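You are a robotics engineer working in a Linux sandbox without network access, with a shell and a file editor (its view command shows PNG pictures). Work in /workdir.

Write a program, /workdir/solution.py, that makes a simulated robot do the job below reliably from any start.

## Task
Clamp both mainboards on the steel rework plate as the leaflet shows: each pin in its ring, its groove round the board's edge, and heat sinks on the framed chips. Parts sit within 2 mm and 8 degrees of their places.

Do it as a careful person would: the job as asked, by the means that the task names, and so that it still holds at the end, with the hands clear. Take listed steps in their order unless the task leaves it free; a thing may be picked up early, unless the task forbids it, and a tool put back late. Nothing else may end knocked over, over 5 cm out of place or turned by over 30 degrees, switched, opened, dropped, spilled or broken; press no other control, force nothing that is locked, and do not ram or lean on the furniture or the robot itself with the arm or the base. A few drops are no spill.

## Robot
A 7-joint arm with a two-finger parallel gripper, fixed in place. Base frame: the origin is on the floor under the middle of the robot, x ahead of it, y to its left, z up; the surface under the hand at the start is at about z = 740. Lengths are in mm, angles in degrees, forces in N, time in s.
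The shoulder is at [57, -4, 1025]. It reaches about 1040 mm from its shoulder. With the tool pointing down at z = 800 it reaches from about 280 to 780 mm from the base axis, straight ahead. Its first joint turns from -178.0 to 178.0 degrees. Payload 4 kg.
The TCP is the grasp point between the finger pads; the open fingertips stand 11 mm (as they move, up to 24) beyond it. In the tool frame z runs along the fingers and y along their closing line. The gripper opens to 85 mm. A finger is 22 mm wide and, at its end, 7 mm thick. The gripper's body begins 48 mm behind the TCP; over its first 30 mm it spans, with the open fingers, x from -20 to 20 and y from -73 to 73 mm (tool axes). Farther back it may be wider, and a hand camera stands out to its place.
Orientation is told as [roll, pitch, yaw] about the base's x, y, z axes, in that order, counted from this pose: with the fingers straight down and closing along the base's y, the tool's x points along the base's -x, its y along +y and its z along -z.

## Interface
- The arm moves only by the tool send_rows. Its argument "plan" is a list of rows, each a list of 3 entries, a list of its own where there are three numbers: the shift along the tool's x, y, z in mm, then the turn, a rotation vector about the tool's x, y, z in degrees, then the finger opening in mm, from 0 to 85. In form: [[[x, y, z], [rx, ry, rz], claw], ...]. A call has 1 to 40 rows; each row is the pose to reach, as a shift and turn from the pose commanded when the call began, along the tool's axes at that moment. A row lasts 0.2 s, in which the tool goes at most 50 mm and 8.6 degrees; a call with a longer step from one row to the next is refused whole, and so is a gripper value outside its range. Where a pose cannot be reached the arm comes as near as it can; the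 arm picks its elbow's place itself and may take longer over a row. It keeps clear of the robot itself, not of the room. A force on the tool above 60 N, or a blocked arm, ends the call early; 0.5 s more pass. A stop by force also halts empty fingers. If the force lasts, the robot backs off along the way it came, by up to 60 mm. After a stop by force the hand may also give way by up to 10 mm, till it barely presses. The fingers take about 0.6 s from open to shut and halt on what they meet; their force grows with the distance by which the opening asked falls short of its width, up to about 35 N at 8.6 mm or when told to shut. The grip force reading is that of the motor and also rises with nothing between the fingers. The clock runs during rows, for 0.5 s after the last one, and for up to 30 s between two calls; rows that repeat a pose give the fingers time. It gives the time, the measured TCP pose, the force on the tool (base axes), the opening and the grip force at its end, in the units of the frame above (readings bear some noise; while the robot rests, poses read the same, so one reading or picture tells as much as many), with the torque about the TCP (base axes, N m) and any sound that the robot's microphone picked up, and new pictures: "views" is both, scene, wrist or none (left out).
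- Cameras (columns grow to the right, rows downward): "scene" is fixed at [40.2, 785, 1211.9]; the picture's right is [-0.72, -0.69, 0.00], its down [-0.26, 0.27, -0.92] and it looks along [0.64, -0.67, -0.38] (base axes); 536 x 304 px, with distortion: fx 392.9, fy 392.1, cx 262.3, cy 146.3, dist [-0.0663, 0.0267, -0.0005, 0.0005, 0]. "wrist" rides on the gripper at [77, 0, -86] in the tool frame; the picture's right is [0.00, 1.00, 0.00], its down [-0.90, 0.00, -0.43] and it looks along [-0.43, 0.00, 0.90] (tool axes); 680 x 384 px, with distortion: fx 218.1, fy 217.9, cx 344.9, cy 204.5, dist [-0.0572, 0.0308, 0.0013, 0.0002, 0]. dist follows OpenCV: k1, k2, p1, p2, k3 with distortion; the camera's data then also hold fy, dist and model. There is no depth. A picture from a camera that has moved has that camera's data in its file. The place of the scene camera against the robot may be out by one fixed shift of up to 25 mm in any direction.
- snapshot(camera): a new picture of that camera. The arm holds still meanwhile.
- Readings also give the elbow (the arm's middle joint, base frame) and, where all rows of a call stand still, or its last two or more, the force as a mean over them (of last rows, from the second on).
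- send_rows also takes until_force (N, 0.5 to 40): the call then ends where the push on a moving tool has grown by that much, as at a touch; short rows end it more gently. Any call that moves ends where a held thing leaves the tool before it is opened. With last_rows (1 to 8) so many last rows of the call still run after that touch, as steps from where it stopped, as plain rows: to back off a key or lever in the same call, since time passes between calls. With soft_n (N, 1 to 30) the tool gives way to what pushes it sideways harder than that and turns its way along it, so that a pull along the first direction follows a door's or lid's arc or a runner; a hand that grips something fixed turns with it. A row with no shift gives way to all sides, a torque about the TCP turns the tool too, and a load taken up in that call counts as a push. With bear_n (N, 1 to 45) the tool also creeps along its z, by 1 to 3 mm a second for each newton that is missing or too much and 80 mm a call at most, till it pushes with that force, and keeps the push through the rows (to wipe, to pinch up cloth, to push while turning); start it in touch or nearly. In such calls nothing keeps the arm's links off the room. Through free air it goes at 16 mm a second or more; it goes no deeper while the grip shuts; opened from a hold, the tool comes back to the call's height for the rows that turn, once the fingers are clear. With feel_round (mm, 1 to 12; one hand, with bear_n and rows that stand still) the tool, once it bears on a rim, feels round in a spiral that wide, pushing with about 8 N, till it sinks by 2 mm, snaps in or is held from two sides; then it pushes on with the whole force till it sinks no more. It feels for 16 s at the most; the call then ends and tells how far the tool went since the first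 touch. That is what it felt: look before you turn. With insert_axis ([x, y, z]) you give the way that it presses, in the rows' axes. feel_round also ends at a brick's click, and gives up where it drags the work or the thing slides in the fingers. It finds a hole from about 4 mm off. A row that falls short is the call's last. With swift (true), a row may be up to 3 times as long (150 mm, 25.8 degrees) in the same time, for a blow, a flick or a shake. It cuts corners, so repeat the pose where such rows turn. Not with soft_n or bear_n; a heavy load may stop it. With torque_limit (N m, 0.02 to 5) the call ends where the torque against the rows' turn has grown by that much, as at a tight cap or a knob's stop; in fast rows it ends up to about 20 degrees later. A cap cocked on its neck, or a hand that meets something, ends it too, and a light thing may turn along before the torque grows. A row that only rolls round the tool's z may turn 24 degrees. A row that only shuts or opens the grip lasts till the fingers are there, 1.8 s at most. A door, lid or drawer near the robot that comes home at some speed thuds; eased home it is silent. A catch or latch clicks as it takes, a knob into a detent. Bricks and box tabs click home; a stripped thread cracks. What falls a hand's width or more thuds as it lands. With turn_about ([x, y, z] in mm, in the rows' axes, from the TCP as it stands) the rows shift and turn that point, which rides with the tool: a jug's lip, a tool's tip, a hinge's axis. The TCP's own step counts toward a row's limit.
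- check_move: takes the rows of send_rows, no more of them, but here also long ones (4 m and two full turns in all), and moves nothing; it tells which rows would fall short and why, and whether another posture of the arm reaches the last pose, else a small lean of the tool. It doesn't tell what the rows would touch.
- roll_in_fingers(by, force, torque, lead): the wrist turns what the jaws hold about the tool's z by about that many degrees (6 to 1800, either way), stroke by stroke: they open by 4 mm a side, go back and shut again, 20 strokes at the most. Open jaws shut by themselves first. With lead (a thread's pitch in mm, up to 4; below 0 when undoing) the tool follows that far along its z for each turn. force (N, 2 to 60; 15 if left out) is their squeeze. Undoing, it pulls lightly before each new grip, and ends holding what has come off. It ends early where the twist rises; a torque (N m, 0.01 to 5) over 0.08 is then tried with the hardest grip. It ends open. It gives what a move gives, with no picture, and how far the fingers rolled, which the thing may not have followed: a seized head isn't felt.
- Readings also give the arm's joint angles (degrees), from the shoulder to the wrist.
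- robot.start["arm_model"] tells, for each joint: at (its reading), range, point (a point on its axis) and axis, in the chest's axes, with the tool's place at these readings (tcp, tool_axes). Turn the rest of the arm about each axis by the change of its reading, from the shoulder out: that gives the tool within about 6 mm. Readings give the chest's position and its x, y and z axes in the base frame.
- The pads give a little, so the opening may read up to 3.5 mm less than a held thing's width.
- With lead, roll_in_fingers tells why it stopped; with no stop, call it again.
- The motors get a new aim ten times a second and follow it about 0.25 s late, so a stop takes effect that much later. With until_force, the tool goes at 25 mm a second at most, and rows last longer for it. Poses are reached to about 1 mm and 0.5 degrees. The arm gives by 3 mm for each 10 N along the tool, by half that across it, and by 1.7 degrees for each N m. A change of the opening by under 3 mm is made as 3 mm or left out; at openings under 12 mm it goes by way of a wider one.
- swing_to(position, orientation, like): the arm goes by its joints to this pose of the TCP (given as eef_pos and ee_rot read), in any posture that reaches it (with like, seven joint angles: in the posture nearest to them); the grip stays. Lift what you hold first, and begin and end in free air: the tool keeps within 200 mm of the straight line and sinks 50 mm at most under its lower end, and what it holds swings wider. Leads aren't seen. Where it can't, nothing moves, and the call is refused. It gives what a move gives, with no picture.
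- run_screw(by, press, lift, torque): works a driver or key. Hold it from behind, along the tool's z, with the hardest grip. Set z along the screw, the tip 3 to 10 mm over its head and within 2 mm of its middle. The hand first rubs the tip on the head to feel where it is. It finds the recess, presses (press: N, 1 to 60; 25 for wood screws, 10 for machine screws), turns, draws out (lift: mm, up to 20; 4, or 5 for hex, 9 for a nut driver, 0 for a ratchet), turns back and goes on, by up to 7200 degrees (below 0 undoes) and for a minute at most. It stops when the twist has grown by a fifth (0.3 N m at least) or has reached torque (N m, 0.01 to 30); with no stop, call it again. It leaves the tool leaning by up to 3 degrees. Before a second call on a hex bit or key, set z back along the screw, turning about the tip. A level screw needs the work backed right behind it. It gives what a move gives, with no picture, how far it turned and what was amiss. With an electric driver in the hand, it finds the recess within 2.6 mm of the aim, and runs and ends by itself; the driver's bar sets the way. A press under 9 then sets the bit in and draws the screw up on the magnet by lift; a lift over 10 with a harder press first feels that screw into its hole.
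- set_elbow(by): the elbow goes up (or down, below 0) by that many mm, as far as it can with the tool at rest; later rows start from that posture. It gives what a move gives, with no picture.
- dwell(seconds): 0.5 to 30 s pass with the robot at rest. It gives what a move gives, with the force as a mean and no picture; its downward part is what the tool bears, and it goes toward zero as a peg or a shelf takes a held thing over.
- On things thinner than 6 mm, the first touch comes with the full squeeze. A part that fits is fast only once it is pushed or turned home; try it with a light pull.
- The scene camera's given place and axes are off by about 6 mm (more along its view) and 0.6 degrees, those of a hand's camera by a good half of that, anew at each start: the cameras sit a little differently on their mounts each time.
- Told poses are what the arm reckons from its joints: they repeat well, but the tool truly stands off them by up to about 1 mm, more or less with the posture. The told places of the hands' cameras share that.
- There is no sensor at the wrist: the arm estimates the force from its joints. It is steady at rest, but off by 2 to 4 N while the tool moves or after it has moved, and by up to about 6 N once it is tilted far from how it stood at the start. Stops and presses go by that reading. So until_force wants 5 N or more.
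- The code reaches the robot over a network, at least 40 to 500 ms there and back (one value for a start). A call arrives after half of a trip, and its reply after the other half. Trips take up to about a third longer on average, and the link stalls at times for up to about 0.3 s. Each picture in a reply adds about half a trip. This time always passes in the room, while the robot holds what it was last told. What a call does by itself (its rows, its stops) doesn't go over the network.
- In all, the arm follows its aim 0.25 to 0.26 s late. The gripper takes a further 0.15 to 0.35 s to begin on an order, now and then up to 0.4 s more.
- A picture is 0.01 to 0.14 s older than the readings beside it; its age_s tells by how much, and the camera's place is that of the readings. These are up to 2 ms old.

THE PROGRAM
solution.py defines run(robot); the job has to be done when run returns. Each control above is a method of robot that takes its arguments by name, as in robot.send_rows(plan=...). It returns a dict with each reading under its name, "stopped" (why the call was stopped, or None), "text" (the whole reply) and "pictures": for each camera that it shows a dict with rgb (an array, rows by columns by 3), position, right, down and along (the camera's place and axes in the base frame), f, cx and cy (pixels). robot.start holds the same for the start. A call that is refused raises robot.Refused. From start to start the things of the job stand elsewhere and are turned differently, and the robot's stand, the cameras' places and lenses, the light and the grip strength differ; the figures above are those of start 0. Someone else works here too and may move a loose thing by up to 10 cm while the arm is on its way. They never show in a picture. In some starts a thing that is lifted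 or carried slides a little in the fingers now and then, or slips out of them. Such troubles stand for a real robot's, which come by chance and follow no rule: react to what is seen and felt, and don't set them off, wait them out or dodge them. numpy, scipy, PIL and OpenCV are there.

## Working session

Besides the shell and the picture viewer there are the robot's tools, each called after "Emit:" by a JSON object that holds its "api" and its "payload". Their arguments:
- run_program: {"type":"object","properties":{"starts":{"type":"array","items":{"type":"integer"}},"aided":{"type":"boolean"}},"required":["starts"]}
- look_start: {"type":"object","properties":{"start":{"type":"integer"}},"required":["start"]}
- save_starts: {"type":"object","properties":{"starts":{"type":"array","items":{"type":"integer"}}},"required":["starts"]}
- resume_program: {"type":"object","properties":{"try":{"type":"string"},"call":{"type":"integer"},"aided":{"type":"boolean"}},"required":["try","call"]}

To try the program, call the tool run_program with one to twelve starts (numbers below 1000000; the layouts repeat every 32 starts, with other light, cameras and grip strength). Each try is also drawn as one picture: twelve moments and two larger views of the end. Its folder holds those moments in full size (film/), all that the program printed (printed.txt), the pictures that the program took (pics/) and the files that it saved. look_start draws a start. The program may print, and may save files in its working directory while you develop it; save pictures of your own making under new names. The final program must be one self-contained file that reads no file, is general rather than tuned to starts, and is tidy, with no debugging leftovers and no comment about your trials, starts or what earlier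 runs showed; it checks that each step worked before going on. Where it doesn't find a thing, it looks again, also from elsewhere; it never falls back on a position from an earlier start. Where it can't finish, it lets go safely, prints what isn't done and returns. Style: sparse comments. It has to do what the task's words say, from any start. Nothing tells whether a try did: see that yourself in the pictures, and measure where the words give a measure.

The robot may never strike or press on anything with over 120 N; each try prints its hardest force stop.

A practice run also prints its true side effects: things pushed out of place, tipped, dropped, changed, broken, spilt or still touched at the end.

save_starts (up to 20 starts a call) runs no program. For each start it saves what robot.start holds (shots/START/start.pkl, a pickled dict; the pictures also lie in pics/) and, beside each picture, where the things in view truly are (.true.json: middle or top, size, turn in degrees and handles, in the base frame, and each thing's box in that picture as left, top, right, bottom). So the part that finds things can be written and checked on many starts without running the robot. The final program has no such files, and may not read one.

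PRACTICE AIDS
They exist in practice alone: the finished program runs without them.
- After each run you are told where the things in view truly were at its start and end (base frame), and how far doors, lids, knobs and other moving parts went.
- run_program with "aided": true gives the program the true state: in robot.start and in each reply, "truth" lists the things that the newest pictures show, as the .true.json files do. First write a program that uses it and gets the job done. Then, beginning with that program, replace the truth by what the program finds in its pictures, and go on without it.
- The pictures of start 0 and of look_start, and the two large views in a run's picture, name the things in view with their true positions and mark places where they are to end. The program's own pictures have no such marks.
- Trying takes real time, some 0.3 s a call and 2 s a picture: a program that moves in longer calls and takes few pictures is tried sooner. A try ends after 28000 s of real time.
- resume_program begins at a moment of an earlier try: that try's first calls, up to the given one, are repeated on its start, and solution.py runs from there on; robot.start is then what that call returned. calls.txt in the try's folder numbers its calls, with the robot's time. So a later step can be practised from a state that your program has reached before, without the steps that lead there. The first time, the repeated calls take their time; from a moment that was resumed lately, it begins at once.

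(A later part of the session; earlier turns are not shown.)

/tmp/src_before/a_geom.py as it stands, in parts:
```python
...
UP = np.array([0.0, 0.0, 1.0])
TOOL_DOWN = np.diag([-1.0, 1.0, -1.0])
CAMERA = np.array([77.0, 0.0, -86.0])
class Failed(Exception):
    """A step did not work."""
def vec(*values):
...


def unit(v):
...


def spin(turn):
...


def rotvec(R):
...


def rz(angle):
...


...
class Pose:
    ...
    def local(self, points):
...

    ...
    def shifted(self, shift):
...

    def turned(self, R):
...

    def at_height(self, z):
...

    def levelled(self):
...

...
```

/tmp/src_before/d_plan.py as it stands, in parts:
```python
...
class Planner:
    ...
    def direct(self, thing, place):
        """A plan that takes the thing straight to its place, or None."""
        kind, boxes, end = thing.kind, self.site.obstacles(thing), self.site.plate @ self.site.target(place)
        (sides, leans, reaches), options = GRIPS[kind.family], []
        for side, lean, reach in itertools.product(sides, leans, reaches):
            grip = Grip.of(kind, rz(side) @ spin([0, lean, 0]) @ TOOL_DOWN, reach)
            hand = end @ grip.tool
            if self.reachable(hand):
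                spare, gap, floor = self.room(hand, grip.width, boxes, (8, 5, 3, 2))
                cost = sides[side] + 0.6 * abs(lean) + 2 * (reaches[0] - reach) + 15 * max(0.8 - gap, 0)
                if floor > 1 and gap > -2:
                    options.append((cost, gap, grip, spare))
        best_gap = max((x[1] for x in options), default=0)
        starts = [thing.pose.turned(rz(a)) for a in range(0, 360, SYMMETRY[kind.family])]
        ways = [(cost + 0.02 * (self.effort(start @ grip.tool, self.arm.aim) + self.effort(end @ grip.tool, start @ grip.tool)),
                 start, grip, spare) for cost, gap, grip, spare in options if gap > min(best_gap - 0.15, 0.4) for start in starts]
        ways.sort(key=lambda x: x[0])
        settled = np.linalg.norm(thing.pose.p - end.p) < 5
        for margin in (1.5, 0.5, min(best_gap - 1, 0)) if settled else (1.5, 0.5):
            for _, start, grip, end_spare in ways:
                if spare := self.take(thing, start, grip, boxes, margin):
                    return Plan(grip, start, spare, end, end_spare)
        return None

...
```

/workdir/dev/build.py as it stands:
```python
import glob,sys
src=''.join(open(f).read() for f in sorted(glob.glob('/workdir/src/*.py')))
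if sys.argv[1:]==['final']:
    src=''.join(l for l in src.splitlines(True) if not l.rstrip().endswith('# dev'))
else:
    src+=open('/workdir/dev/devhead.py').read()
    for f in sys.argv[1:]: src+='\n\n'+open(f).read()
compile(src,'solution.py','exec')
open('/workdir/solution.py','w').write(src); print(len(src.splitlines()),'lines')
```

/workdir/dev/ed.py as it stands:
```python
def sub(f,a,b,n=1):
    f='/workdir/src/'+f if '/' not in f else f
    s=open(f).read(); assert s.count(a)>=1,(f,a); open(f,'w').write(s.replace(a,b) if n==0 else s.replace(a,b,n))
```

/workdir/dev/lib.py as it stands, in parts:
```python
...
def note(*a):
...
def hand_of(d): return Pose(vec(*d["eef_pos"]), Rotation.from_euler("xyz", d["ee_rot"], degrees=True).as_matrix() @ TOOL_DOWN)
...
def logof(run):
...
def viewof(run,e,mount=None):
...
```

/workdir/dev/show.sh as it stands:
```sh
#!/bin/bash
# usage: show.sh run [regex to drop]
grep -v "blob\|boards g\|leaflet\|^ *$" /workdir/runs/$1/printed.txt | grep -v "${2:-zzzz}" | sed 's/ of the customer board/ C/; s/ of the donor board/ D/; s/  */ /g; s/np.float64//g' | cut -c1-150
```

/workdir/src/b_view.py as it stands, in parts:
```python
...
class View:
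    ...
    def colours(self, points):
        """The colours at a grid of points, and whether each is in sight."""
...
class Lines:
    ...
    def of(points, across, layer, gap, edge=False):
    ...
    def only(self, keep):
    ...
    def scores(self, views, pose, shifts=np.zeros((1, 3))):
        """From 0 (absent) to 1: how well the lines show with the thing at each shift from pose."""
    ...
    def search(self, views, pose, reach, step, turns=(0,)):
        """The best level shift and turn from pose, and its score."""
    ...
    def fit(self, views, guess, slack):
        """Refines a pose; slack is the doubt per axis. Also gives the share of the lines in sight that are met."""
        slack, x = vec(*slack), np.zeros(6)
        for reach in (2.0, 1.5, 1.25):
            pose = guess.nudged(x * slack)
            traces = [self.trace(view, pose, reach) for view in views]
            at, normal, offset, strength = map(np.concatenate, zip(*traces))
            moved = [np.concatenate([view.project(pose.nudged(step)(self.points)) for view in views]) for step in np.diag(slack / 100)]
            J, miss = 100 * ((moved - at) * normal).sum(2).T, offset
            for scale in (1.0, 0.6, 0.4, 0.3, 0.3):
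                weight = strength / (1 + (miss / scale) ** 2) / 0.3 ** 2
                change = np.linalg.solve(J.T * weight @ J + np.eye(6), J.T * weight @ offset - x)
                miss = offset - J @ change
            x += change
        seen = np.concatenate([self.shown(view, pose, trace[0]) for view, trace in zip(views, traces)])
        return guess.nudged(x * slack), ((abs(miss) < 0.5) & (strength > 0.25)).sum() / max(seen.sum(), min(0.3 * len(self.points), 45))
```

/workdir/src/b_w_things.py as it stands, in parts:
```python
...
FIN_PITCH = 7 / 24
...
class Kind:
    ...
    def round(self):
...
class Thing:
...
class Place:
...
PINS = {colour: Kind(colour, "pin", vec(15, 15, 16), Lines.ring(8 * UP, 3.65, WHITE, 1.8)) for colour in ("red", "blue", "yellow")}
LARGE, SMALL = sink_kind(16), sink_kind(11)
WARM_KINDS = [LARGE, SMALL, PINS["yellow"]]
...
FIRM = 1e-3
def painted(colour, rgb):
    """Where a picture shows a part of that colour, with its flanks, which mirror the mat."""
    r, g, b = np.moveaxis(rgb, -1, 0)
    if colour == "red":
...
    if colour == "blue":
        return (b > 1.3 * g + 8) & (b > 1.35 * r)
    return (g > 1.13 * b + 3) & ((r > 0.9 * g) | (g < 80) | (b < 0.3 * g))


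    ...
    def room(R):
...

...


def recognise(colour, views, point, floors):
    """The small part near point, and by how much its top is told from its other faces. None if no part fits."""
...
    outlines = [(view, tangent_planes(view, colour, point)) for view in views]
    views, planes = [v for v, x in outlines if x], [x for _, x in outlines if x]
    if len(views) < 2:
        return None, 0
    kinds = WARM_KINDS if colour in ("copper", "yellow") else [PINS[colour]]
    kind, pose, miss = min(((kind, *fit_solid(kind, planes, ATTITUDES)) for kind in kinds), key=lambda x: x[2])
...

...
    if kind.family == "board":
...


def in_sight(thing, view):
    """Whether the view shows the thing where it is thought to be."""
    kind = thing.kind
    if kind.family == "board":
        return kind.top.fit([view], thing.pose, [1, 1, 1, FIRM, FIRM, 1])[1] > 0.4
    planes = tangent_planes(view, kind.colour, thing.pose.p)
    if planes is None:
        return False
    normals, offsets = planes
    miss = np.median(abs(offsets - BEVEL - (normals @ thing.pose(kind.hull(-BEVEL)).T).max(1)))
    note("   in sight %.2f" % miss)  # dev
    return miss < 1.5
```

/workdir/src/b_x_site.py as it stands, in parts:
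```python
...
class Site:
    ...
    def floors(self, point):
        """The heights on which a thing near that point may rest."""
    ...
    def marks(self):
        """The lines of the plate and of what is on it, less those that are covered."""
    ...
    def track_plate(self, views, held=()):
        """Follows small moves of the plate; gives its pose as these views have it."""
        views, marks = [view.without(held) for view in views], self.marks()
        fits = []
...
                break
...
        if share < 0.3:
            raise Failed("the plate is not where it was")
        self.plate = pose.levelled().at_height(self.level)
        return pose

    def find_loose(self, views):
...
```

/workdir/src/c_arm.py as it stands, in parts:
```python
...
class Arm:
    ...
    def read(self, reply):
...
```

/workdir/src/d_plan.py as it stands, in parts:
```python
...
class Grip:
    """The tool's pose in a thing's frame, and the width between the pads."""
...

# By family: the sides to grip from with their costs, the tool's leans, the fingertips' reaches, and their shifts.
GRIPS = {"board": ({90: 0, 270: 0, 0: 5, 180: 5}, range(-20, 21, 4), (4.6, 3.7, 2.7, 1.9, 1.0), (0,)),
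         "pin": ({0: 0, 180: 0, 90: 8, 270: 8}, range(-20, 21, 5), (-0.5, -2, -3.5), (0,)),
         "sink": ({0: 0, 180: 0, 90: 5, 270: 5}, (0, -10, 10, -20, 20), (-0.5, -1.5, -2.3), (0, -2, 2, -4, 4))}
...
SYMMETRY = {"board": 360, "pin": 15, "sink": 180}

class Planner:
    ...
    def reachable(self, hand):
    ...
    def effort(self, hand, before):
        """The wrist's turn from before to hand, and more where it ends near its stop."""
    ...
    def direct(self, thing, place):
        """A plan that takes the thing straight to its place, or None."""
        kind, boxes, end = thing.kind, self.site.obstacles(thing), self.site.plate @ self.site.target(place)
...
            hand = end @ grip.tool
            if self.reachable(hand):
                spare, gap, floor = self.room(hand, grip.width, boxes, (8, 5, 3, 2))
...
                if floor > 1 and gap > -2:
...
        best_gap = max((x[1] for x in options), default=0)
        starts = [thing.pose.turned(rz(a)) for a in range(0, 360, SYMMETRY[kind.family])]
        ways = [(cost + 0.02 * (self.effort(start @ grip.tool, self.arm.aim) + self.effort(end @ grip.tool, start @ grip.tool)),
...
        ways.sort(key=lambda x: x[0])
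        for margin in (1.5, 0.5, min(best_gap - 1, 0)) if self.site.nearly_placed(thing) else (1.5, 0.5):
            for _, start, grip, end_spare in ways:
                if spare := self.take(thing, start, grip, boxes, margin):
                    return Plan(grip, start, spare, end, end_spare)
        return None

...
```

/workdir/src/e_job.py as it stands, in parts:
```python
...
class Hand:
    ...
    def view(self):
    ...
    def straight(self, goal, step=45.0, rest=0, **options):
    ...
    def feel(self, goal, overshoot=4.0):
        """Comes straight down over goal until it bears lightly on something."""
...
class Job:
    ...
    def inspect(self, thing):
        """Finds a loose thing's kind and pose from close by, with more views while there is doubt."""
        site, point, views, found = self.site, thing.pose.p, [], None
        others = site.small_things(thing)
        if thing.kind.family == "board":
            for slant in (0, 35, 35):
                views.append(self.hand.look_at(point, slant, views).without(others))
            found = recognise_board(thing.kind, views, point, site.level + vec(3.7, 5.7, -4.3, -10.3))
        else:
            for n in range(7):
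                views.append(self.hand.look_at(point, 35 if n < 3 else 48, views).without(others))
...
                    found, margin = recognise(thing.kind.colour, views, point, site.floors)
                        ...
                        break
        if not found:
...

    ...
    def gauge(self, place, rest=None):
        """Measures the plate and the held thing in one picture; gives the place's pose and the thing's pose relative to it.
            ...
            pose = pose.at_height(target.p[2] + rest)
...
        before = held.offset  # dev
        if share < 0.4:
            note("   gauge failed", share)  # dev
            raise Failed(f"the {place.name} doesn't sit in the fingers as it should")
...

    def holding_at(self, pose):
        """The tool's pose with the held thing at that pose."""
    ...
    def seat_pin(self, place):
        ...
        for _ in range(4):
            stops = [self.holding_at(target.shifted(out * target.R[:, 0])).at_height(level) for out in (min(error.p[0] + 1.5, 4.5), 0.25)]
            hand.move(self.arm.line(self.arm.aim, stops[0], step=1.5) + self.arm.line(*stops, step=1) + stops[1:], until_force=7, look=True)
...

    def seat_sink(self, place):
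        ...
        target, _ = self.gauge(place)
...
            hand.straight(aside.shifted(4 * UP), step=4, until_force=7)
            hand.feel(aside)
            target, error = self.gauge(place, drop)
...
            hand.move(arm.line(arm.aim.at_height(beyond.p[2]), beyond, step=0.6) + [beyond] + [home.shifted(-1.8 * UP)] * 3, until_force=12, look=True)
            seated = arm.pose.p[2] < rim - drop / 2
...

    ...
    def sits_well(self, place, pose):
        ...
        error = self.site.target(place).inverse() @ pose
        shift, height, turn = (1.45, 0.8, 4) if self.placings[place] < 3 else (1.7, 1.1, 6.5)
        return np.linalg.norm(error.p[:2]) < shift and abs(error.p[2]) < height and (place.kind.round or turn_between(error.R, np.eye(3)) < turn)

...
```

View /tmp/a.png

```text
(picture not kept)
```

```bash
cd /workdir && grep -n "SEAT, RIM\|Eases the press\|their shifts" src/*.py && cat > /tmp/p2.py <<'EOF'
exec(open('dev/ed.py').read())
sub('b_w_things.py','''        return (r > 1.35 * np.maximum(g, b) + 8) & (g < 1.25 * b + 8)''','''        return (r > 1.35 * np.maximum(g, b) + 8) & (g < 1.25 * b + 8) | (np.maximum(g, b) < 28)''')
sub('b_w_things.py','''def recognise(colour, views, point, floors):
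    """The small part near point, and by how much its top is told from its other faces. None if no part fits."""
''','''def upright_pin(kind, views, point, floors):
    """The pose of a pin of that kind that stands near point, by its white ring; None if there is none."""
    tries = [kind.top.search(views, Pose(vec(*point[:2], floor + 8), np.eye(3)), 7, 0.5) for floor in floors(point)]
    guess = max(tries, key=lambda x: x[1])[0]
    pose, share = kind.top.fit(views, guess, [1, 1, 1, FIRM, FIRM, FIRM])
    head = pose([[rz(a) @ [5.8, 0, 8] for a in range(0, 360, 20)]])
    coloured = np.mean([painted(kind.colour, view.colours(head)[0]) for view in views])
    note("   upright", kind.colour, pose.p, "dz %.2f share %.2f coloured %.2f" % (pose.p[2] - guess.p[2], share, coloured))  # dev
    return pose.at_height(guess.p[2]) if share > 0.85 and coloured > 0.6 and abs(pose.p[2] - guess.p[2]) < 0.8 else None


def recognise(colour, views, point, floors):
    """The small part near point, and by how much its top is told from its other faces. None if no part fits."""
    pin = PINS.get(colour, PINS["yellow"])
    if pose := upright_pin(pin, views, point, floors):
        return Thing(pin, pose, True), 1
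''')
sub('b_view.py','max(seen.sum(), 0.3 * len(self.points))','max(seen.sum(), min(0.3 * len(self.points), 45))')
sub('b_x_site.py','''        guess = marks.search(views, self.plate, 4.2, 0.6, (-1, 0, 1))[0]
        pose, share = marks.fit(views, guess, [2, 2, 0.7, 0.12, 0.12, 1])
        note("   plate moved", self.plate.local(pose.p), rotvec(self.plate.R.T @ pose.R), "share %.2f" % share)  # dev
        if share < 0.3:
            raise Failed("the plate is not where it was")
        self.plate = pose.levelled().at_height(self.level)
        return pose
''','''        fits = []
        for reach, step, turns in ((4.2, 0.6, (-1, 0, 1)), (16, 0.8, np.arange(-7, 7.1))):
            fits.append(marks.fit(views, marks.search(views, self.plate, reach, step, turns)[0], [2, 2, 0.7, 0.12, 0.12, 1]))
            if fits[0][1] > 0.5:
                break
        pose, share = fits[-1] if fits[-1][1] > fits[0][1] + 0.15 else fits[0]
        note("   plate moved", self.plate.local(pose.p), rotvec(self.plate.R.T @ pose.R), "share", np.array([x[1] for x in fits]))  # dev
        if share < 0.3:
            raise Failed("the plate is not where it was")
        self.plate = pose.levelled().at_height(self.level)
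        return pose
''')
sub('d_plan.py','''# By family: the sides to grip from with their costs, the tool's leans, the fingertips' reaches, and their shifts.
''','''# By family: the sides to grip from with their costs, the tool's leans, the fingertips' reaches, and their shifts.
''')
sub('d_plan.py','''        (sides, leans, reaches), options = GRIPS[kind.family], []
        for side, lean, reach in itertools.product(sides, leans, reaches):
            grip = Grip.of(kind, rz(side) @ spin([0, lean, 0]) @ TOOL_DOWN, reach)
            hand = end @ grip.tool
            if self.reachable(hand):
                spare, gap, floor = self.room(hand, grip.width, boxes, (8, 5, 3, 2))
                cost = sides[side] + 0.6 * abs(lean) + 2 * (reaches[0] - reach) + 15 * max(0.8 - gap, 0)
                if floor > 1 and gap > -2:
                    options.append((cost, gap, grip, spare))
        best_gap = max((x[1] for x in options), default=0)
        starts = [thing.pose.turned(rz(a)) for a in range(0, 360, SYMMETRY[kind.family])]
        ways = [(cost + 0.02 * (self.effort(start @ grip.tool, self.arm.aim) + self.effort(end @ grip.tool, start @ grip.tool)),
                 start, grip, spare) for cost, gap, grip, spare in options if gap > min(best_gap - 0.15, 0.4) for start in starts]
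''','''        (sides, leans, reaches, shifts), options = GRIPS[kind.family], []
        for side, lean, reach, shift in itertools.product(sides, leans, reaches, shifts):
            grip = Grip.of(kind, rz(side) @ spin([0, lean, 0]) @ TOOL_DOWN, reach, shift)
            hand = end @ grip.tool
            if self.reachable(hand):
                spare, gap, floor = self.room(hand, grip.width, boxes, (8, 5, 3, 2))
                outside = np.linalg.norm((hand(CAMERA) - self.site.plate.p)[:2])
                cost = sides[side] + 0.6 * abs(lean) + 2 * (reaches[0] - reach) + 0.5 * abs(shift) + 0.05 * outside
                if floor > 1 and gap > -2:
                    options.append((cost + 15 * max(WANTED_GAP[kind.family] - gap, 0), gap, grip, spare))
        best_gap = max((x[1] for x in options), default=0)
        starts = [thing.pose.turned(rz(a)) for a in range(0, 360, SYMMETRY[kind.family])]
        ways = [(cost + 0.02 * (self.effort(start @ grip.tool, self.arm.aim) + self.effort(end @ grip.tool, start @ grip.tool)),
                 start, grip, spare) for cost, gap, grip, spare in options if gap > min(best_gap - 0.8, 0.4) for start in starts]
''')
sub('d_plan.py','''SYMMETRY = {''','''WANTED_GAP = {"board": 0.8, "pin": 0.8, "sink": 1.8}
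SYMMETRY = {''')
sub('e_job.py','''        board = held.kind.family == "board"
        pose = held.kind.top.search([view], pose, 6, 0.4, (-2, 0, 2) if board else (0,))[0]
        pose, share = held.kind.top.fit([view], pose, [1, 1, 1, 1, 1, 1] if board else [1, 1, FIRM, FIRM, FIRM, FIRM])
        before = held.offset  # dev
        if share < 0.4:
''','''        pose, share = refine_held(held.kind, view, pose)
        before = held.offset  # dev
        if share < 0.4:
''')
sub('b_w_things.py','''def in_sight(''','''def refine_held(kind, view, pose):
    """The pose of a thing in the fingers, and the share of its lines that are met."""
    if kind.family == "board":
        return kind.top.fit([view], kind.top.search([view], pose, 6, 0.4, (-2, 0, 2))[0], np.ones(6))
    if kind.round:
        return kind.top.fit([view], kind.top.search([view], pose, 6, 0.4)[0], [1, 1, FIRM, FIRM, FIRM, FIRM])
    fins = kind.top.only(~kind.top.edge)
    shifts = np.outer(np.linspace(-0.45, 0.45, 13) * kind.size[0] * FIN_PITCH, pose.R[:, 0])
    return fins.fit([view], pose.shifted(shifts[fins.scores([view], pose, shifts).argmax()]), [1, FIRM, FIRM, FIRM, FIRM, FIRM])


def in_sight(''')
sub('e_job.py','''        for sides in ([1, 1, 0], [1, 0.3, 0], [0.3, 1, 0], [1, 1, 0]):
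            aside = self.holding_at(target.shifted(1.6 * target.R @ (inward * sides) + drop * UP))
            hand.straight(aside.shifted(4 * UP), step=4, until_force=7)
            hand.feel(aside)
            target, error = self.gauge(place, drop)
            rim, home = arm.pose.p[2], self.holding_at(target)
            beyond = home.shifted(-0.9 * target.R @ unit(error.p * [1, 1, 0]) - 0.2 * UP)
''','''        for doubt in (0, 0.8, -0.8, 1.6, -1.6):
            lengthwise = doubt * target.R[:, 1]
            aside = self.holding_at(target.shifted(1.6 * target.R @ inward + lengthwise + drop * UP))
            hand.straight(aside.shifted(4 * UP), step=4, until_force=7)
            hand.feel(aside)
            target, error = self.gauge(place, drop)
            rim, home = arm.pose.p[2], self.holding_at(target.shifted(lengthwise))
            beyond = home.shifted(0.8 * unit((home.p - arm.pose.p) * [1, 1, 0]) - 0.2 * UP)
''')
sub('e_job.py','4.5), 0.35)]','4.5), 0.25)]')
sub('e_job.py','''(1.25, 0.8, 4) if self.placings[place] < 3 else (1.5, 1.1, 6.5)''','''(1.45, 0.8, 4) if self.placings[place] < 3 else (1.7, 1.1, 6.5)''')
sub('e_job.py','''                if n >= 1 + (thing.kind in WARM_KINDS):''','''                if n >= 1 + (thing.kind.family == "sink"):''')
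EOF
python3 /tmp/p2.py && python3 dev/build.py && cat > dev/t_up.py <<'EOF'
exec(open('dev/lib.py').read())
L={e['call']:e for e in logof('013_start16')}
fl=lambda p:[739.77,745.77]
for cs,col,p in (((115,116),'red',[675.2,-36,754]),((97,98),'red',[709,-13,754]),((48,49),'yellow',[638,-163,754]),((65,66),'blue',[471,169,754]),((143,144),'blue',[429,-194,748]),((258,259,260),'copper',[560,267,751]),((274,275,276),'copper',[351,131,745])):
    t=time.time(); T,m=recognise(col,[viewof('013_start16',L[c]) for c in cs],vec(*p)+[3,-2,0],fl); print(cs,T.kind.colour,T.pose.p,m,'%.1f'%(time.time()-t))
for e in L.values():
    if e.get('file') and e.get('held') and e['held'][0]=='copper':
        kind=LARGE if e['held'][1]>13 else SMALL
        h=hand_of(e); pose=h@Pose(e['held'][2]*[0,0,1],e['held'][3])
        q,s=refine_held(kind,viewof('013_start16',e),pose); print(e['call'],h.local(q.p),round(s,2))
EOF
python3 dev/t_up.py; python3 dev/t_rec.py | cut -c1-140
```

```text
src/b_w_things.py:5:SEAT, RIM = 0.15, 1.65  # heights of a chip's top and of its frame over the middle of a board
src/d_plan.py:26:# By family: the sides to grip from with their costs, the tool's leans, the fingertips' reaches, and their shifts.
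src/e_job.py:99:        """Eases the press and lets go; gives the pose in which the thing was left."""
1624 lines
   upright red [675.08 -36.64 754.05] dz 0.28 share 0.75 coloured 1.00
   recognise red 15.0 [675.1  -36.56 753.77] up [-0.  0.  1.] miss 0.20/0.24 margin 1.20 views 2
(115, 116) red [675.1  -36.56 753.77] 1.2 0.2
   upright red [709.23 -13.2  753.71] dz -0.06 share 1.00 coloured 1.00
(97, 98) red [709.23 -13.2  753.77] 1 0.1
   upright yellow [ 638.29 -163.52  753.65] dz -0.12 share 0.94 coloured 1.00
(48, 49) yellow [ 638.29 -163.52  753.77] 1 0.1
   upright blue [471.09 168.93 753.73] dz -0.04 share 1.00 coloured 1.00
(65, 66) blue [471.09 168.93 753.77] 1 0.1
   upright blue [ 428.93 -194.34  747.86] dz 0.09 share 0.77 coloured 1.00
   recognise blue 15.0 [ 429.04 -194.27  747.77] up [0. 0. 1.] miss 0.18/0.20 margin 1.20 views 2
(143, 144) blue [ 429.04 -194.27  747.77] 1.2 0.1
   upright yellow [562.26 260.59 748.04] dz 0.27 share 0.25 coloured 0.63
   recognise copper 16.0 [560.3  267.44 751.27] up [-0. -0.  1.] miss 0.16/0.21 margin 3.60 views 3
(258, 259, 260) copper [560.3  267.44 751.27] 3.6000000000000005 0.3
   upright yellow [347.17 129.01 747.6 ] dz -0.17 share 0.08 coloured 0.46
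   recognise copper 11.0 [351.1  131.53 745.27] up [-0.  0.  1.] miss 0.20/0.21 margin 1.45 views 3
(274, 275, 276) copper [351.1  131.53 745.27] 1.450064654579391 0.3
265 [ 0.09  0.   24.63] 0.7
268 [ 0.43 -0.   24.62] 1.0
269 [ 0.11 -0.   24.57] 0.9
281 [-0.   -0.62 26.73] 0.73
284 [ 0.   -0.26 26.74] 0.93
285 [ 0.   -0.37 26.23] 1.0
332 [-0.   -0.38 25.23] 0.75
335 [ 0.   -0.34 25.23] 0.47
336 [ 0.   -0.26 25.06] 0.62
348 [-0.   -0.53 26.43] 0.6
351 [ 0.   -0.4  26.43] 0.67
352 [ 0.   -0.2  26.51] 0.67
4 small heat | 11.0 [0.5 1.  0.5] tilt 90 90 dyaw -65 margin 0.03 3 [0.65 0.42 0.5 ] 0.3
4 large heat | 16.0 [0.5 0.1 0.5] tilt 0 0 dyaw 1 margin 1.56 2 [0.2  0.51 0.29] 0.2
4 large heat | 16.0 [0.3 0.3 0.5] tilt 0 0 dyaw -1 margin 1.43 2 [0.16 0.44 0.37] 0.3
4 yellow cla | 15.0 [0.7 0.  0. ] tilt 0 0 dyaw 40 margin 1.00 2 [0.61 0.72 0.32] 0.1
10 large heat | 16.0 [0.3 0.8 0. ] tilt 90 90 dyaw 69 margin 0.11 3 [0.22 0.69 0.73] 0.3
10 large heat | 16.0 [0.4 1.1 0.5] tilt 0 0 dyaw -2 margin 1.51 2 [0.28 0.59 0.44] 0.2
10 small heat | 11.0 [0.5 1.1 0.5] tilt 0 0 dyaw 0 margin 0.24 2 [0.38 0.2  0.44] 0.2
10 yellow cla | 15.0 [0.1 0.3 0. ] tilt 0 0 dyaw 23 margin 0.78 2 [0.55 0.69 0.32] 0.2
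20 small heat | 11.0 [1.5 0.6 0.5] tilt 90 90 dyaw 65 margin 0.03 3 [0.53 0.21 0.6 ] 0.3
20 large heat | 16.0 [1.1 0.7 0.5] tilt 0 0 dyaw 1 margin 1.56 2 [0.28 0.52 0.4 ] 0.3
20 large heat | 16.0 [1.2 0.3 0.5] tilt 0 0 dyaw 0 margin 1.69 2 [0.17 0.46 0.37] 0.2
20 yellow cla | 15.0 [ 0.3 -0.3  0. ] tilt 0 0 dyaw 66 margin 0.87 2 [0.67 0.61 0.32] 0.2
27 large heat | 16.0 [1.7 0.2 0.1] tilt 39 40 dyaw -4 margin 2.68 3 [0.25 0.58 0.61] 0.3
27 large heat | 16.0 [1.1 0.9 0.5] tilt 0 0 dyaw -1 margin 1.84 2 [0.2  0.52 0.36] 0.2
27 small heat | 11.0 [1.1 0.2 0.5] tilt 0 0 dyaw -1 margin 0.33 2 [0.42 0.18 0.35] 0.3
27 yellow cla | 15.0 [ 1.  -0.3  0. ] tilt 0 0 dyaw -67 margin 0.95 2 [0.65 0.6  0.26] 0.3
28 large heat | 16.0 [-0.5  1.   0. ] tilt 30 30 dyaw 0 margin 2.08 3 [0.29 0.51 0.56] 0.3
28 large heat | 16.0 [-0.4  0.4  0.5] tilt 0 0 dyaw 1 margin 1.51 2 [0.15 0.4  0.3 ] 0.2
28 small heat | 11.0 [-0.8  0.8  0.5] tilt 0 0 dyaw 1 margin 0.59 2 [0.5  0.17 0.35] 0.2
28 yellow cla | 15.0 [-0.8 -0.6  0. ] tilt 0 0 dyaw -5 margin 0.99 2 [0.61 0.54 0.22] 0.2
29 large heat | 16.0 [ 0.6 -0.3 -0.5] tilt 19 20 dyaw 1 margin 2.04 3 [0.25 0.49 0.5 ] 0.3
29 large heat | 16.0 [-0.  -0.5  0.5] tilt 0 0 dyaw 1 margin 1.54 2 [0.24 0.53 0.46] 0.2
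29 small heat | 11.0 [-0.5 -0.7  0.5] tilt 0 0 dyaw 1 margin 0.50 2 [0.45 0.17 0.44] 0.3
29 yellow cla | 15.0 [ 0.7 -0.4  0. ] tilt 0 0 dyaw 4 margin 0.74 2 [0.61 0.63 0.3 ] 0.3
```

```bash
cd /workdir && cat > /tmp/p3.py <<'EOF'
exec(open('dev/ed.py').read())
sub('b_w_things.py','if share > 0.85 and coloured','if share > 0.7 and coloured')
sub('e_job.py','''        if share < 0.4:
            note("   gauge failed"''','''        if share < 0.3:
            note("   gauge failed"''')
EOF
python3 /tmp/p3.py && python3 dev/build.py
```

```text
1624 lines
```

Emit:
{"api": "run_program", "payload": {"starts": [4,27], "aided": true}}

```text
start 4: the program ran to its end; ended at 1008 s after 452 calls; force stops 0; side effects: none; picture: runs/016_start4/film.png
truly, at the start (base frame, mm): customer mainboard middle [654.0, 225.0, 756.0], turned -89.0 degrees; donor mainboard middle [653.0, 320.0, 756.0], turned -89.0 degrees; steel rework plate middle [566.0, 54.0, 753.0], turned -89.0 degrees; red clamp pin middle [748.0, -24.0, 747.0], turned -86.0 degrees; red clamp pin middle [696.0, -145.0, 754.0], turned -100.0 degrees; blue clamp pin middle [475.0, 67.0, 754.0], turned 71.0 degrees; blue clamp pin middle [550.0, -197.0, 754.0], turned 145.0 degrees; yellow clamp pin middle [679.0, -270.0, 754.0], turned -40.0 degrees; red clamp pin middle [455.0, 5.0, 754.0], turned -31.0 degrees; red clamp pin middle [675.0, 1.0, 754.0], turned 125.0 degrees; blue clamp pin middle [711.0, 150.0, 754.0], turned -169.0 degrees; blue clamp pin middle [442.0, -174.0, 754.0], turned 136.0 degrees; large heat sink middle [685.0, 114.0, 751.0], turned -58.0 degrees; small heat sink middle [415.0, 324.0, 745.0], turned -9.0 degrees; large heat sink middle [558.0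, 373.0, 751.0], turned -171.0 degrees; small heat sink middle [454.0, 300.0, 751.0], turned 48.0 degrees
truly, at the end (base frame, mm): customer mainboard middle [564.0, 109.0, 758.0], turned -88.0 degrees; donor mainboard middle [567.0, -2.0, 758.0], turned -88.0 degrees; steel rework plate middle [565.0, 54.0, 753.0], turned -88.0 degrees; red clamp pin middle [606.0, -7.0, 760.0], turned -116.0 degrees; red clamp pin middle [527.0, 2.0, 760.0], turned -85.0 degrees; blue clamp pin middle [549.0, 81.0, 760.0], turned 88.0 degrees; blue clamp pin middle [574.0, -29.0, 760.0], turned -109.0 degrees; yellow clamp pin middle [580.0, 82.0, 760.0], turned -9.0 degrees; red clamp pin middle [525.0, 105.0, 760.0], turned -28.0 degrees; red clamp pin middle [603.0, 116.0, 760.0], turned -158.0 degrees; blue clamp pin middle [566.0, 137.0, 760.0], turned -167.0 degrees; blue clamp pin middle [566.0, 26.0, 760.0], turned 153.0 degrees; large heat sink middle [579.0, 116.0, 763.0], turned -88.0 degrees; small heat sink middle [464.0, 255.0, 751.0], turned 151.0 degrees; large heat sink middle [551.0, -6.0, 763.0], turned 92.0 degrees; small heat sink middle [544.0, 101.0, 763.0], turned -88.0 degrees

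start 27: the program ran to its end; ended at 885 s after 429 calls; force stops 0; side effects: none; picture: runs/016_start27/film.png
truly, at the start (base frame, mm): customer mainboard middle [665.0, 285.0, 756.0], turned -90.0 degrees; donor mainboard middle [665.0, 380.0, 756.0], turned -90.0 degrees; steel rework plate middle [575.0, 115.0, 753.0], turned -90.0 degrees; red clamp pin middle [715.0, 47.0, 754.0], turned 3.0 degrees; red clamp pin middle [687.0, 95.0, 754.0], turned -136.0 degrees; blue clamp pin middle [429.0, 86.0, 748.0], turned 28.0 degrees; blue clamp pin middle [717.0, -162.0, 754.0], turned 99.0 degrees; yellow clamp pin middle [658.0, -140.0, 754.0], turned -81.0 degrees; red clamp pin middle [482.0, 39.0, 754.0], turned -171.0 degrees; red clamp pin middle [643.0, -20.0, 754.0], turned 111.0 degrees; blue clamp pin middle [698.0, 169.0, 754.0], turned -179.0 degrees; blue clamp pin middle [532.0, -220.0, 754.0], turned 29.0 degrees; large heat sink middle [579.0, 303.0, 751.0], turned -52.0 degrees; small heat sink middle [479.0, 102.0, 751.0], turned 10.0 degrees; large heat sink middle [716.0, 461.0, 749.0], turned -84.0 degrees; small heat sink middle [407.0, 161.0, 745.0], turned 31.0 degrees
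truly, at the end (base frame, mm): customer mainboard middle [574.0, 169.0, 758.0], turned -90.0 degrees; donor mainboard middle [574.0, 57.0, 758.0], turned -90.0 degrees; steel rework plate middle [574.0, 113.0, 753.0], turned -90.0 degrees; red clamp pin middle [535.0, 63.0, 760.0], turned 4.0 degrees; red clamp pin middle [613.0, 174.0, 760.0], turned -75.0 degrees; blue clamp pin middle [559.0, 141.0, 760.0], turned 27.0 degrees; blue clamp pin middle [581.0, 30.0, 760.0], turned -157.0 degrees; yellow clamp pin middle [590.0, 141.0, 760.0], turned -65.0 degrees; red clamp pin middle [533.0, 164.0, 760.0], turned -172.0 degrees; red clamp pin middle [614.0, 52.0, 760.0], turned 111.0 degrees; blue clamp pin middle [576.0, 197.0, 760.0], turned -179.0 degrees; blue clamp pin middle [574.0, 86.0, 760.0], turned 60.0 degrees; large heat sink middle [589.0, 175.0, 763.0], turned -90.0 degrees; small heat sink middle [485.0, 105.0, 751.0], turned 6.0 degrees; large heat sink middle [717.0, 462.0, 749.0], turned -87.0 degrees; small heat sink middle [407.0, 161.0, 745.0], turned 31.0 degrees
```

```bash
cd /workdir; dev/show.sh 016_start4 "plate moved\|feel\|audit\|in sight\|upright\|gripped\|gauge in" | cut -c1-135 | head -120
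```

```text
[5 17] plate [(array([571.75, 58.25, 752. ]), (94.0), (0.12)), (array([568.75, 57.25, 752. ]), (-89.0), (0.44))]
[10 34] calibrate 5 [ 0.71 -0.97 0.93 -0.45 0.26 0.21] [566.59 54.03 752. ] -89.42794468684612 [-0.12 0.03] rms [0.04 0.04 0.16 0.1 0.0
[14 46] level 751.4671898220097
[15 48] calibrate 5 [ 0.7 -1.21 1.41 -0.45 0.26 0.22] [566.6 54.03 751.47] -89.43149841266222 [-0.11 0.03] rms [0.04 0.04 0.16 0.1 0.06
[15 48] == customer board grey 46.0 [654.14 225.84 754.47] False
[18 56] board grey [(0.62), (0.52), (0.27), (0.27)] [654.7 224.96 755.07] yaw -89.4 tilt 0.2 share 0.92
[18 56] == customer board grey 46.0 [654.7 224.96 755.17] True
[18 56] plan [ 0. 0. 16.99] yaw 1 12 8
[33 91] == donor board green 46.0 [652.34 318.72 754.47] False
[36 97] board green [(0.66), (0.44), (0.3), (0.31)] [653.55 319.88 754.57] yaw -89.6 tilt 0.5 share 0.74
[36 97] == donor board green 46.0 [653.55 319.88 755.17] True
[36 97] plan [ 0. 0. 16.99] yaw 0 12 8
[49 129] == yellow pin C yellow 15.0 [ 679.18 -270.53 753.47] False
[51 134] == yellow pin C yellow 15.0 [ 679.29 -269.69 753.47] True
[51 134] plan [ 0. 0. 24.85] yaw -120 12 8
[65 162] == blue pin C blue 15.0 [475.59 66.4 753.47] False
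[67 166] == blue pin C blue 15.0 [475.26 67.22 753.47] True
[67 166] plan [ 0. 0. 24.85] yaw -105 12 5
[81 193] == blue pin C blue 15.0 [711.57 150.41 753.47] False
[83 198] == blue pin C blue 15.0 [711.27 150.82 753.47] True
[83 198] plan [ 0. 0. 24.85] yaw -90 12 8
[97 226] == red pin C red 15.0 [675.01 2.52 753.47] False
[99 230] == red pin C red 15.0 [675.14 1.45 753.47] True
[99 230] plan [ 0. 0. 24.85] yaw -75 12 8
[113 259] == red pin C red 15.0 [455.18 5.62 753.47] False
[115 263] == red pin C red 15.0 [455.16 5.51 753.47] True
[115 263] plan [ 0. 0. 24.85] yaw -0 12 8
[129 289] == blue pin D blue 15.0 [ 550.59 -196.38 753.47] False
[131 294] == blue pin D blue 15.0 [ 550.35 -196.28 753.47] True
[131 294] plan [ 0. 0. 24.85] yaw -15 12 8
[145 322] == blue pin D blue 15.0 [ 440.93 -173.46 753.47] False
[147 326] == blue pin D blue 15.0 [ 442.51 -173.46 753.47] True
[147 326] plan [ 0. 0. 24.85] yaw 75 12 8
[161 352] == red pin D red 15.0 [748.86 -24.95 747.47] False
[163 357] recognise red 15.0 [748.25 -23.55 746.97] up [1. 0.05 0. ] miss 0.17/0.18 margin 1.66 views 2
[163 357] == red pin D red 15.0 [748.25 -23.55 746.97] True
[163 357] restage [19.65 0. -5.27] slants 15 15 end tilt 90 [ 604.89 -129.32 752.97]
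[174 380] == red pin D red 15.0 [ 605.41 -129.44 752.96] False
[176 383] recognise red 15.0 [ 605.61 -129.29 752.96] up [ 0.94 -0.33 -0. ] miss 0.20/0.26 margin 0.79 views 2
[176 383] == red pin D red 15.0 [ 605.61 -129.29 752.96] True
[176 383] restage [20.53 0. 7.47] slants 20 50 end tilt 20 [ 604.89 -129.32 755.55]
[187 407] == red pin D red 15.0 [ 604.78 -128.77 755.31] False
[189 412] == red pin D red 15.0 [ 604.1 -125.57 753.47] True
[189 412] plan [ 0. 0. 24.85] yaw -75 12 8
[203 440] == red pin D red 15.0 [ 696.07 -144.6 753.47] False
[205 444] == red pin D red 15.0 [ 695.65 -144.59 753.47] True
[205 444] plan [ 0. 0. 24.85] yaw -15 12 8
[222 475] == large heat sink C copper 16.0 [684.97 114.83 753.47] False
[225 481] recognise copper 16.0 [684.97 114.04 750.97] up [ 0. -0. 1.] miss 0.20/0.25 margin 3.36 views 3
[225 481] == large heat sink C copper 16.0 [684.97 114.04 750.97] True
[225 481] plan [-2. 0. 24.82] yaw -57 12 2
[234 502] sank 1.60 [-2.6, 2.4, 4.9]
[239 510] == small heat sink C copper 11.0 [454.5 300.53 753.47] False
[242 519] recognise copper 11.0 [453.51 300.71 750.97] up [0. 0. 1.] miss 0.16/0.25 margin 1.85 views 3
[242 519] == small heat sink C copper 11.0 [453.51 300.71 750.97] True
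[242 519] plan [-2. 0. 26.7] yaw 47 12 2
[251 540] sank 0.20 [-1.1, 0.5, 5.9]
[255 548] sank 0.10 [-3.1, -1.5, 6.9]
[259 556] sank 1.40 [-2.1, 1.5, 5.3]
[266 570] AMISS red pin C
[266 570] == red pin C red 15.0 [525.11 105.08 759.6 ] True
[266 570] plan [ 2.17 0. 24.75] yaw 0 12 8
[282 599] == large heat sink D copper 16.0 [558.25 372.24 753.47] False
[285 605] recognise copper 16.0 [558.03 372.39 750.97] up [-0. 0. 1.] miss 0.21/0.24 margin 3.74 views 3
[285 605] == large heat sink D copper 16.0 [558.03 372.39 750.97] True
[285 605] plan [ 0. 0. 24.82] yaw 99 12 8
[294 626] sank 0.00 [-1.3, 3.2, 7.2]
[298 634] sank 0.20 [-0.1, 1.2, 6.2]
[302 642] sank 1.40 [0.2, 1.6, 5.0]
[307 650] == small heat sink D copper 11.0 [418.79 322.91 747.47] False
[310 656] recognise copper 11.0 [415.15 324.75 744.97] up [-0.05 -1. -0. ] miss 0.22/0.23 margin 0.01 views 3
[311 660] recognise copper 11.0 [415.31 324.79 744.97] up [-1. 0.04 -0. ] miss 0.41/0.44 margin 0.02 views 4
[312 664] recognise copper 11.0 [415.36 324.83 744.97] up [-1. 0.05 -0. ] miss 0.41/0.41 margin 0.07 views 5
[313 666] recognise copper 11.0 [415.38 324.9 744.97] up [-1. 0.04 0. ] miss 0.37/0.38 margin 0.07 views 6
[314 669] recognise copper 11.0 [415.33 324.89 744.97] up [-1. 0.04 -0. ] miss 0.34/0.35 margin 0.19 views 7
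[314 669] == small heat sink D copper 11.0 [415.33 324.89 744.97] True
[314 669] restage [-20.22 0. 16.97] slants 40 40 end tilt 10 [464.92 319.16 751.84]
[325 698] == small heat sink D copper 11.0 [465.06 319.43 752.11] False
[328 707] recognise copper 11.0 [466.39 319.43 750.97] up [ 0. -0. 1.] miss 0.16/0.19 margin 1.95 views 3
[328 707] == small heat sink D copper 11.0 [466.39 319.43 750.97] True
[328 707] plan [ 0. 5.37 26.46] yaw 71 12 8
[333 720] gauge failed 0.26666666666666666
Looking again: the small heat sink D doesn't sit in the fingers as it should.
[344 746] == small heat sink D copper 11.0 [466.8 318.86 753.47] False
[347 754] recognise copper 11.0 [467.09 318.86 750.97] up [-0. -0. 1.] miss 0.17/0.21 margin 1.42 views 3
[347 754] == small heat sink D copper 11.0 [467.09 318.86 750.97] True
[347 754] plan [ 0. 5.37 26.46] yaw 71 12 8
[355 772] gauge failed 0.2
Looking again: the small heat sink D doesn't sit in the fingers as it should.
[367 799] == small heat sink D copper 11.0 [467.69 319.65 753.47] False
[370 808] recognise copper 11.0 [468.22 319.39 750.97] up [0. 0. 1.] miss 0.12/0.24 margin 1.20 views 2
[370 808] == small heat sink D copper 11.0 [468.22 319.39 750.97] True
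[370 808] plan [ 0. 5.37 26.46] yaw 72 12 8
Looking again: no copper sink is where one was seen.
[379 830] == small heat sink D copper 11.0 [463. 255.45 753.47] False
[382 838] recognise copper 11.0 [463.54 254.72 750.97] up [ 0. -0. 1.] miss 0.23/0.27 margin 1.54 views 3
[382 838] == small heat sink D copper 11.0 [463.54 254.72 750.97] True
[382 838] plan [ 0. 5.37 26.46] yaw 62 12 8
[387 851] gauge failed 0.13333333333333333
Looking again: the small heat sink D doesn't sit in the fingers as it should.
[398 876] == small heat sink D copper 11.0 [463.69 254.88 753.47] False
[401 884] recognise copper 11.0 [463.52 254.32 750.97] up [-0. -0. 1.] miss 0.17/0.21 margin 1.47 views 3
[401 884] == small heat sink D copper 11.0 [463.52 254.32 750.97] True
[401 884] plan [ 0. 5.37 26.46] yaw 62 12 8
[406 897] gauge failed 0.2
Looking again: the small heat sink D doesn't sit in the fingers as it should.
[417 922] == small heat sink D copper 11.0 [463.55 255.65 753.47] False
[420 931] recognise copper 11.0 [463.8 254.82 750.97] up [-0. -0. 1.] miss 0.18/0.20 margin 1.59 views 3
[420 931] == small heat sink D copper 11.0 [463.8 254.82 750.97] True
[420 931] plan [ 0. 5.37 26.46] yaw 61 12 8
[425 944] gauge failed 0.25
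Looking again: the small heat sink D doesn't sit in the fingers as it should.
[436 969] == small heat sink D copper 11.0 [463.75 255. 753.47] False
[439 977] recognise copper 11.0 [463.85 254.77 750.97] up [-0. -0. 1.] miss 0.19/0.23 margin 1.60 views 3
[439 977] == small heat sink D copper 11.0 [463.85 254.77 750.97] True
[439 977] plan [ 0. 5.37 26.46] yaw 61 12 8
[444 990] gauge failed 0.26666666666666666
Looking again: the small heat sink D doesn't sit in the fingers as it should.
Stopped: too many tries. Not done: small heat sink D.
[452 1008] END
```

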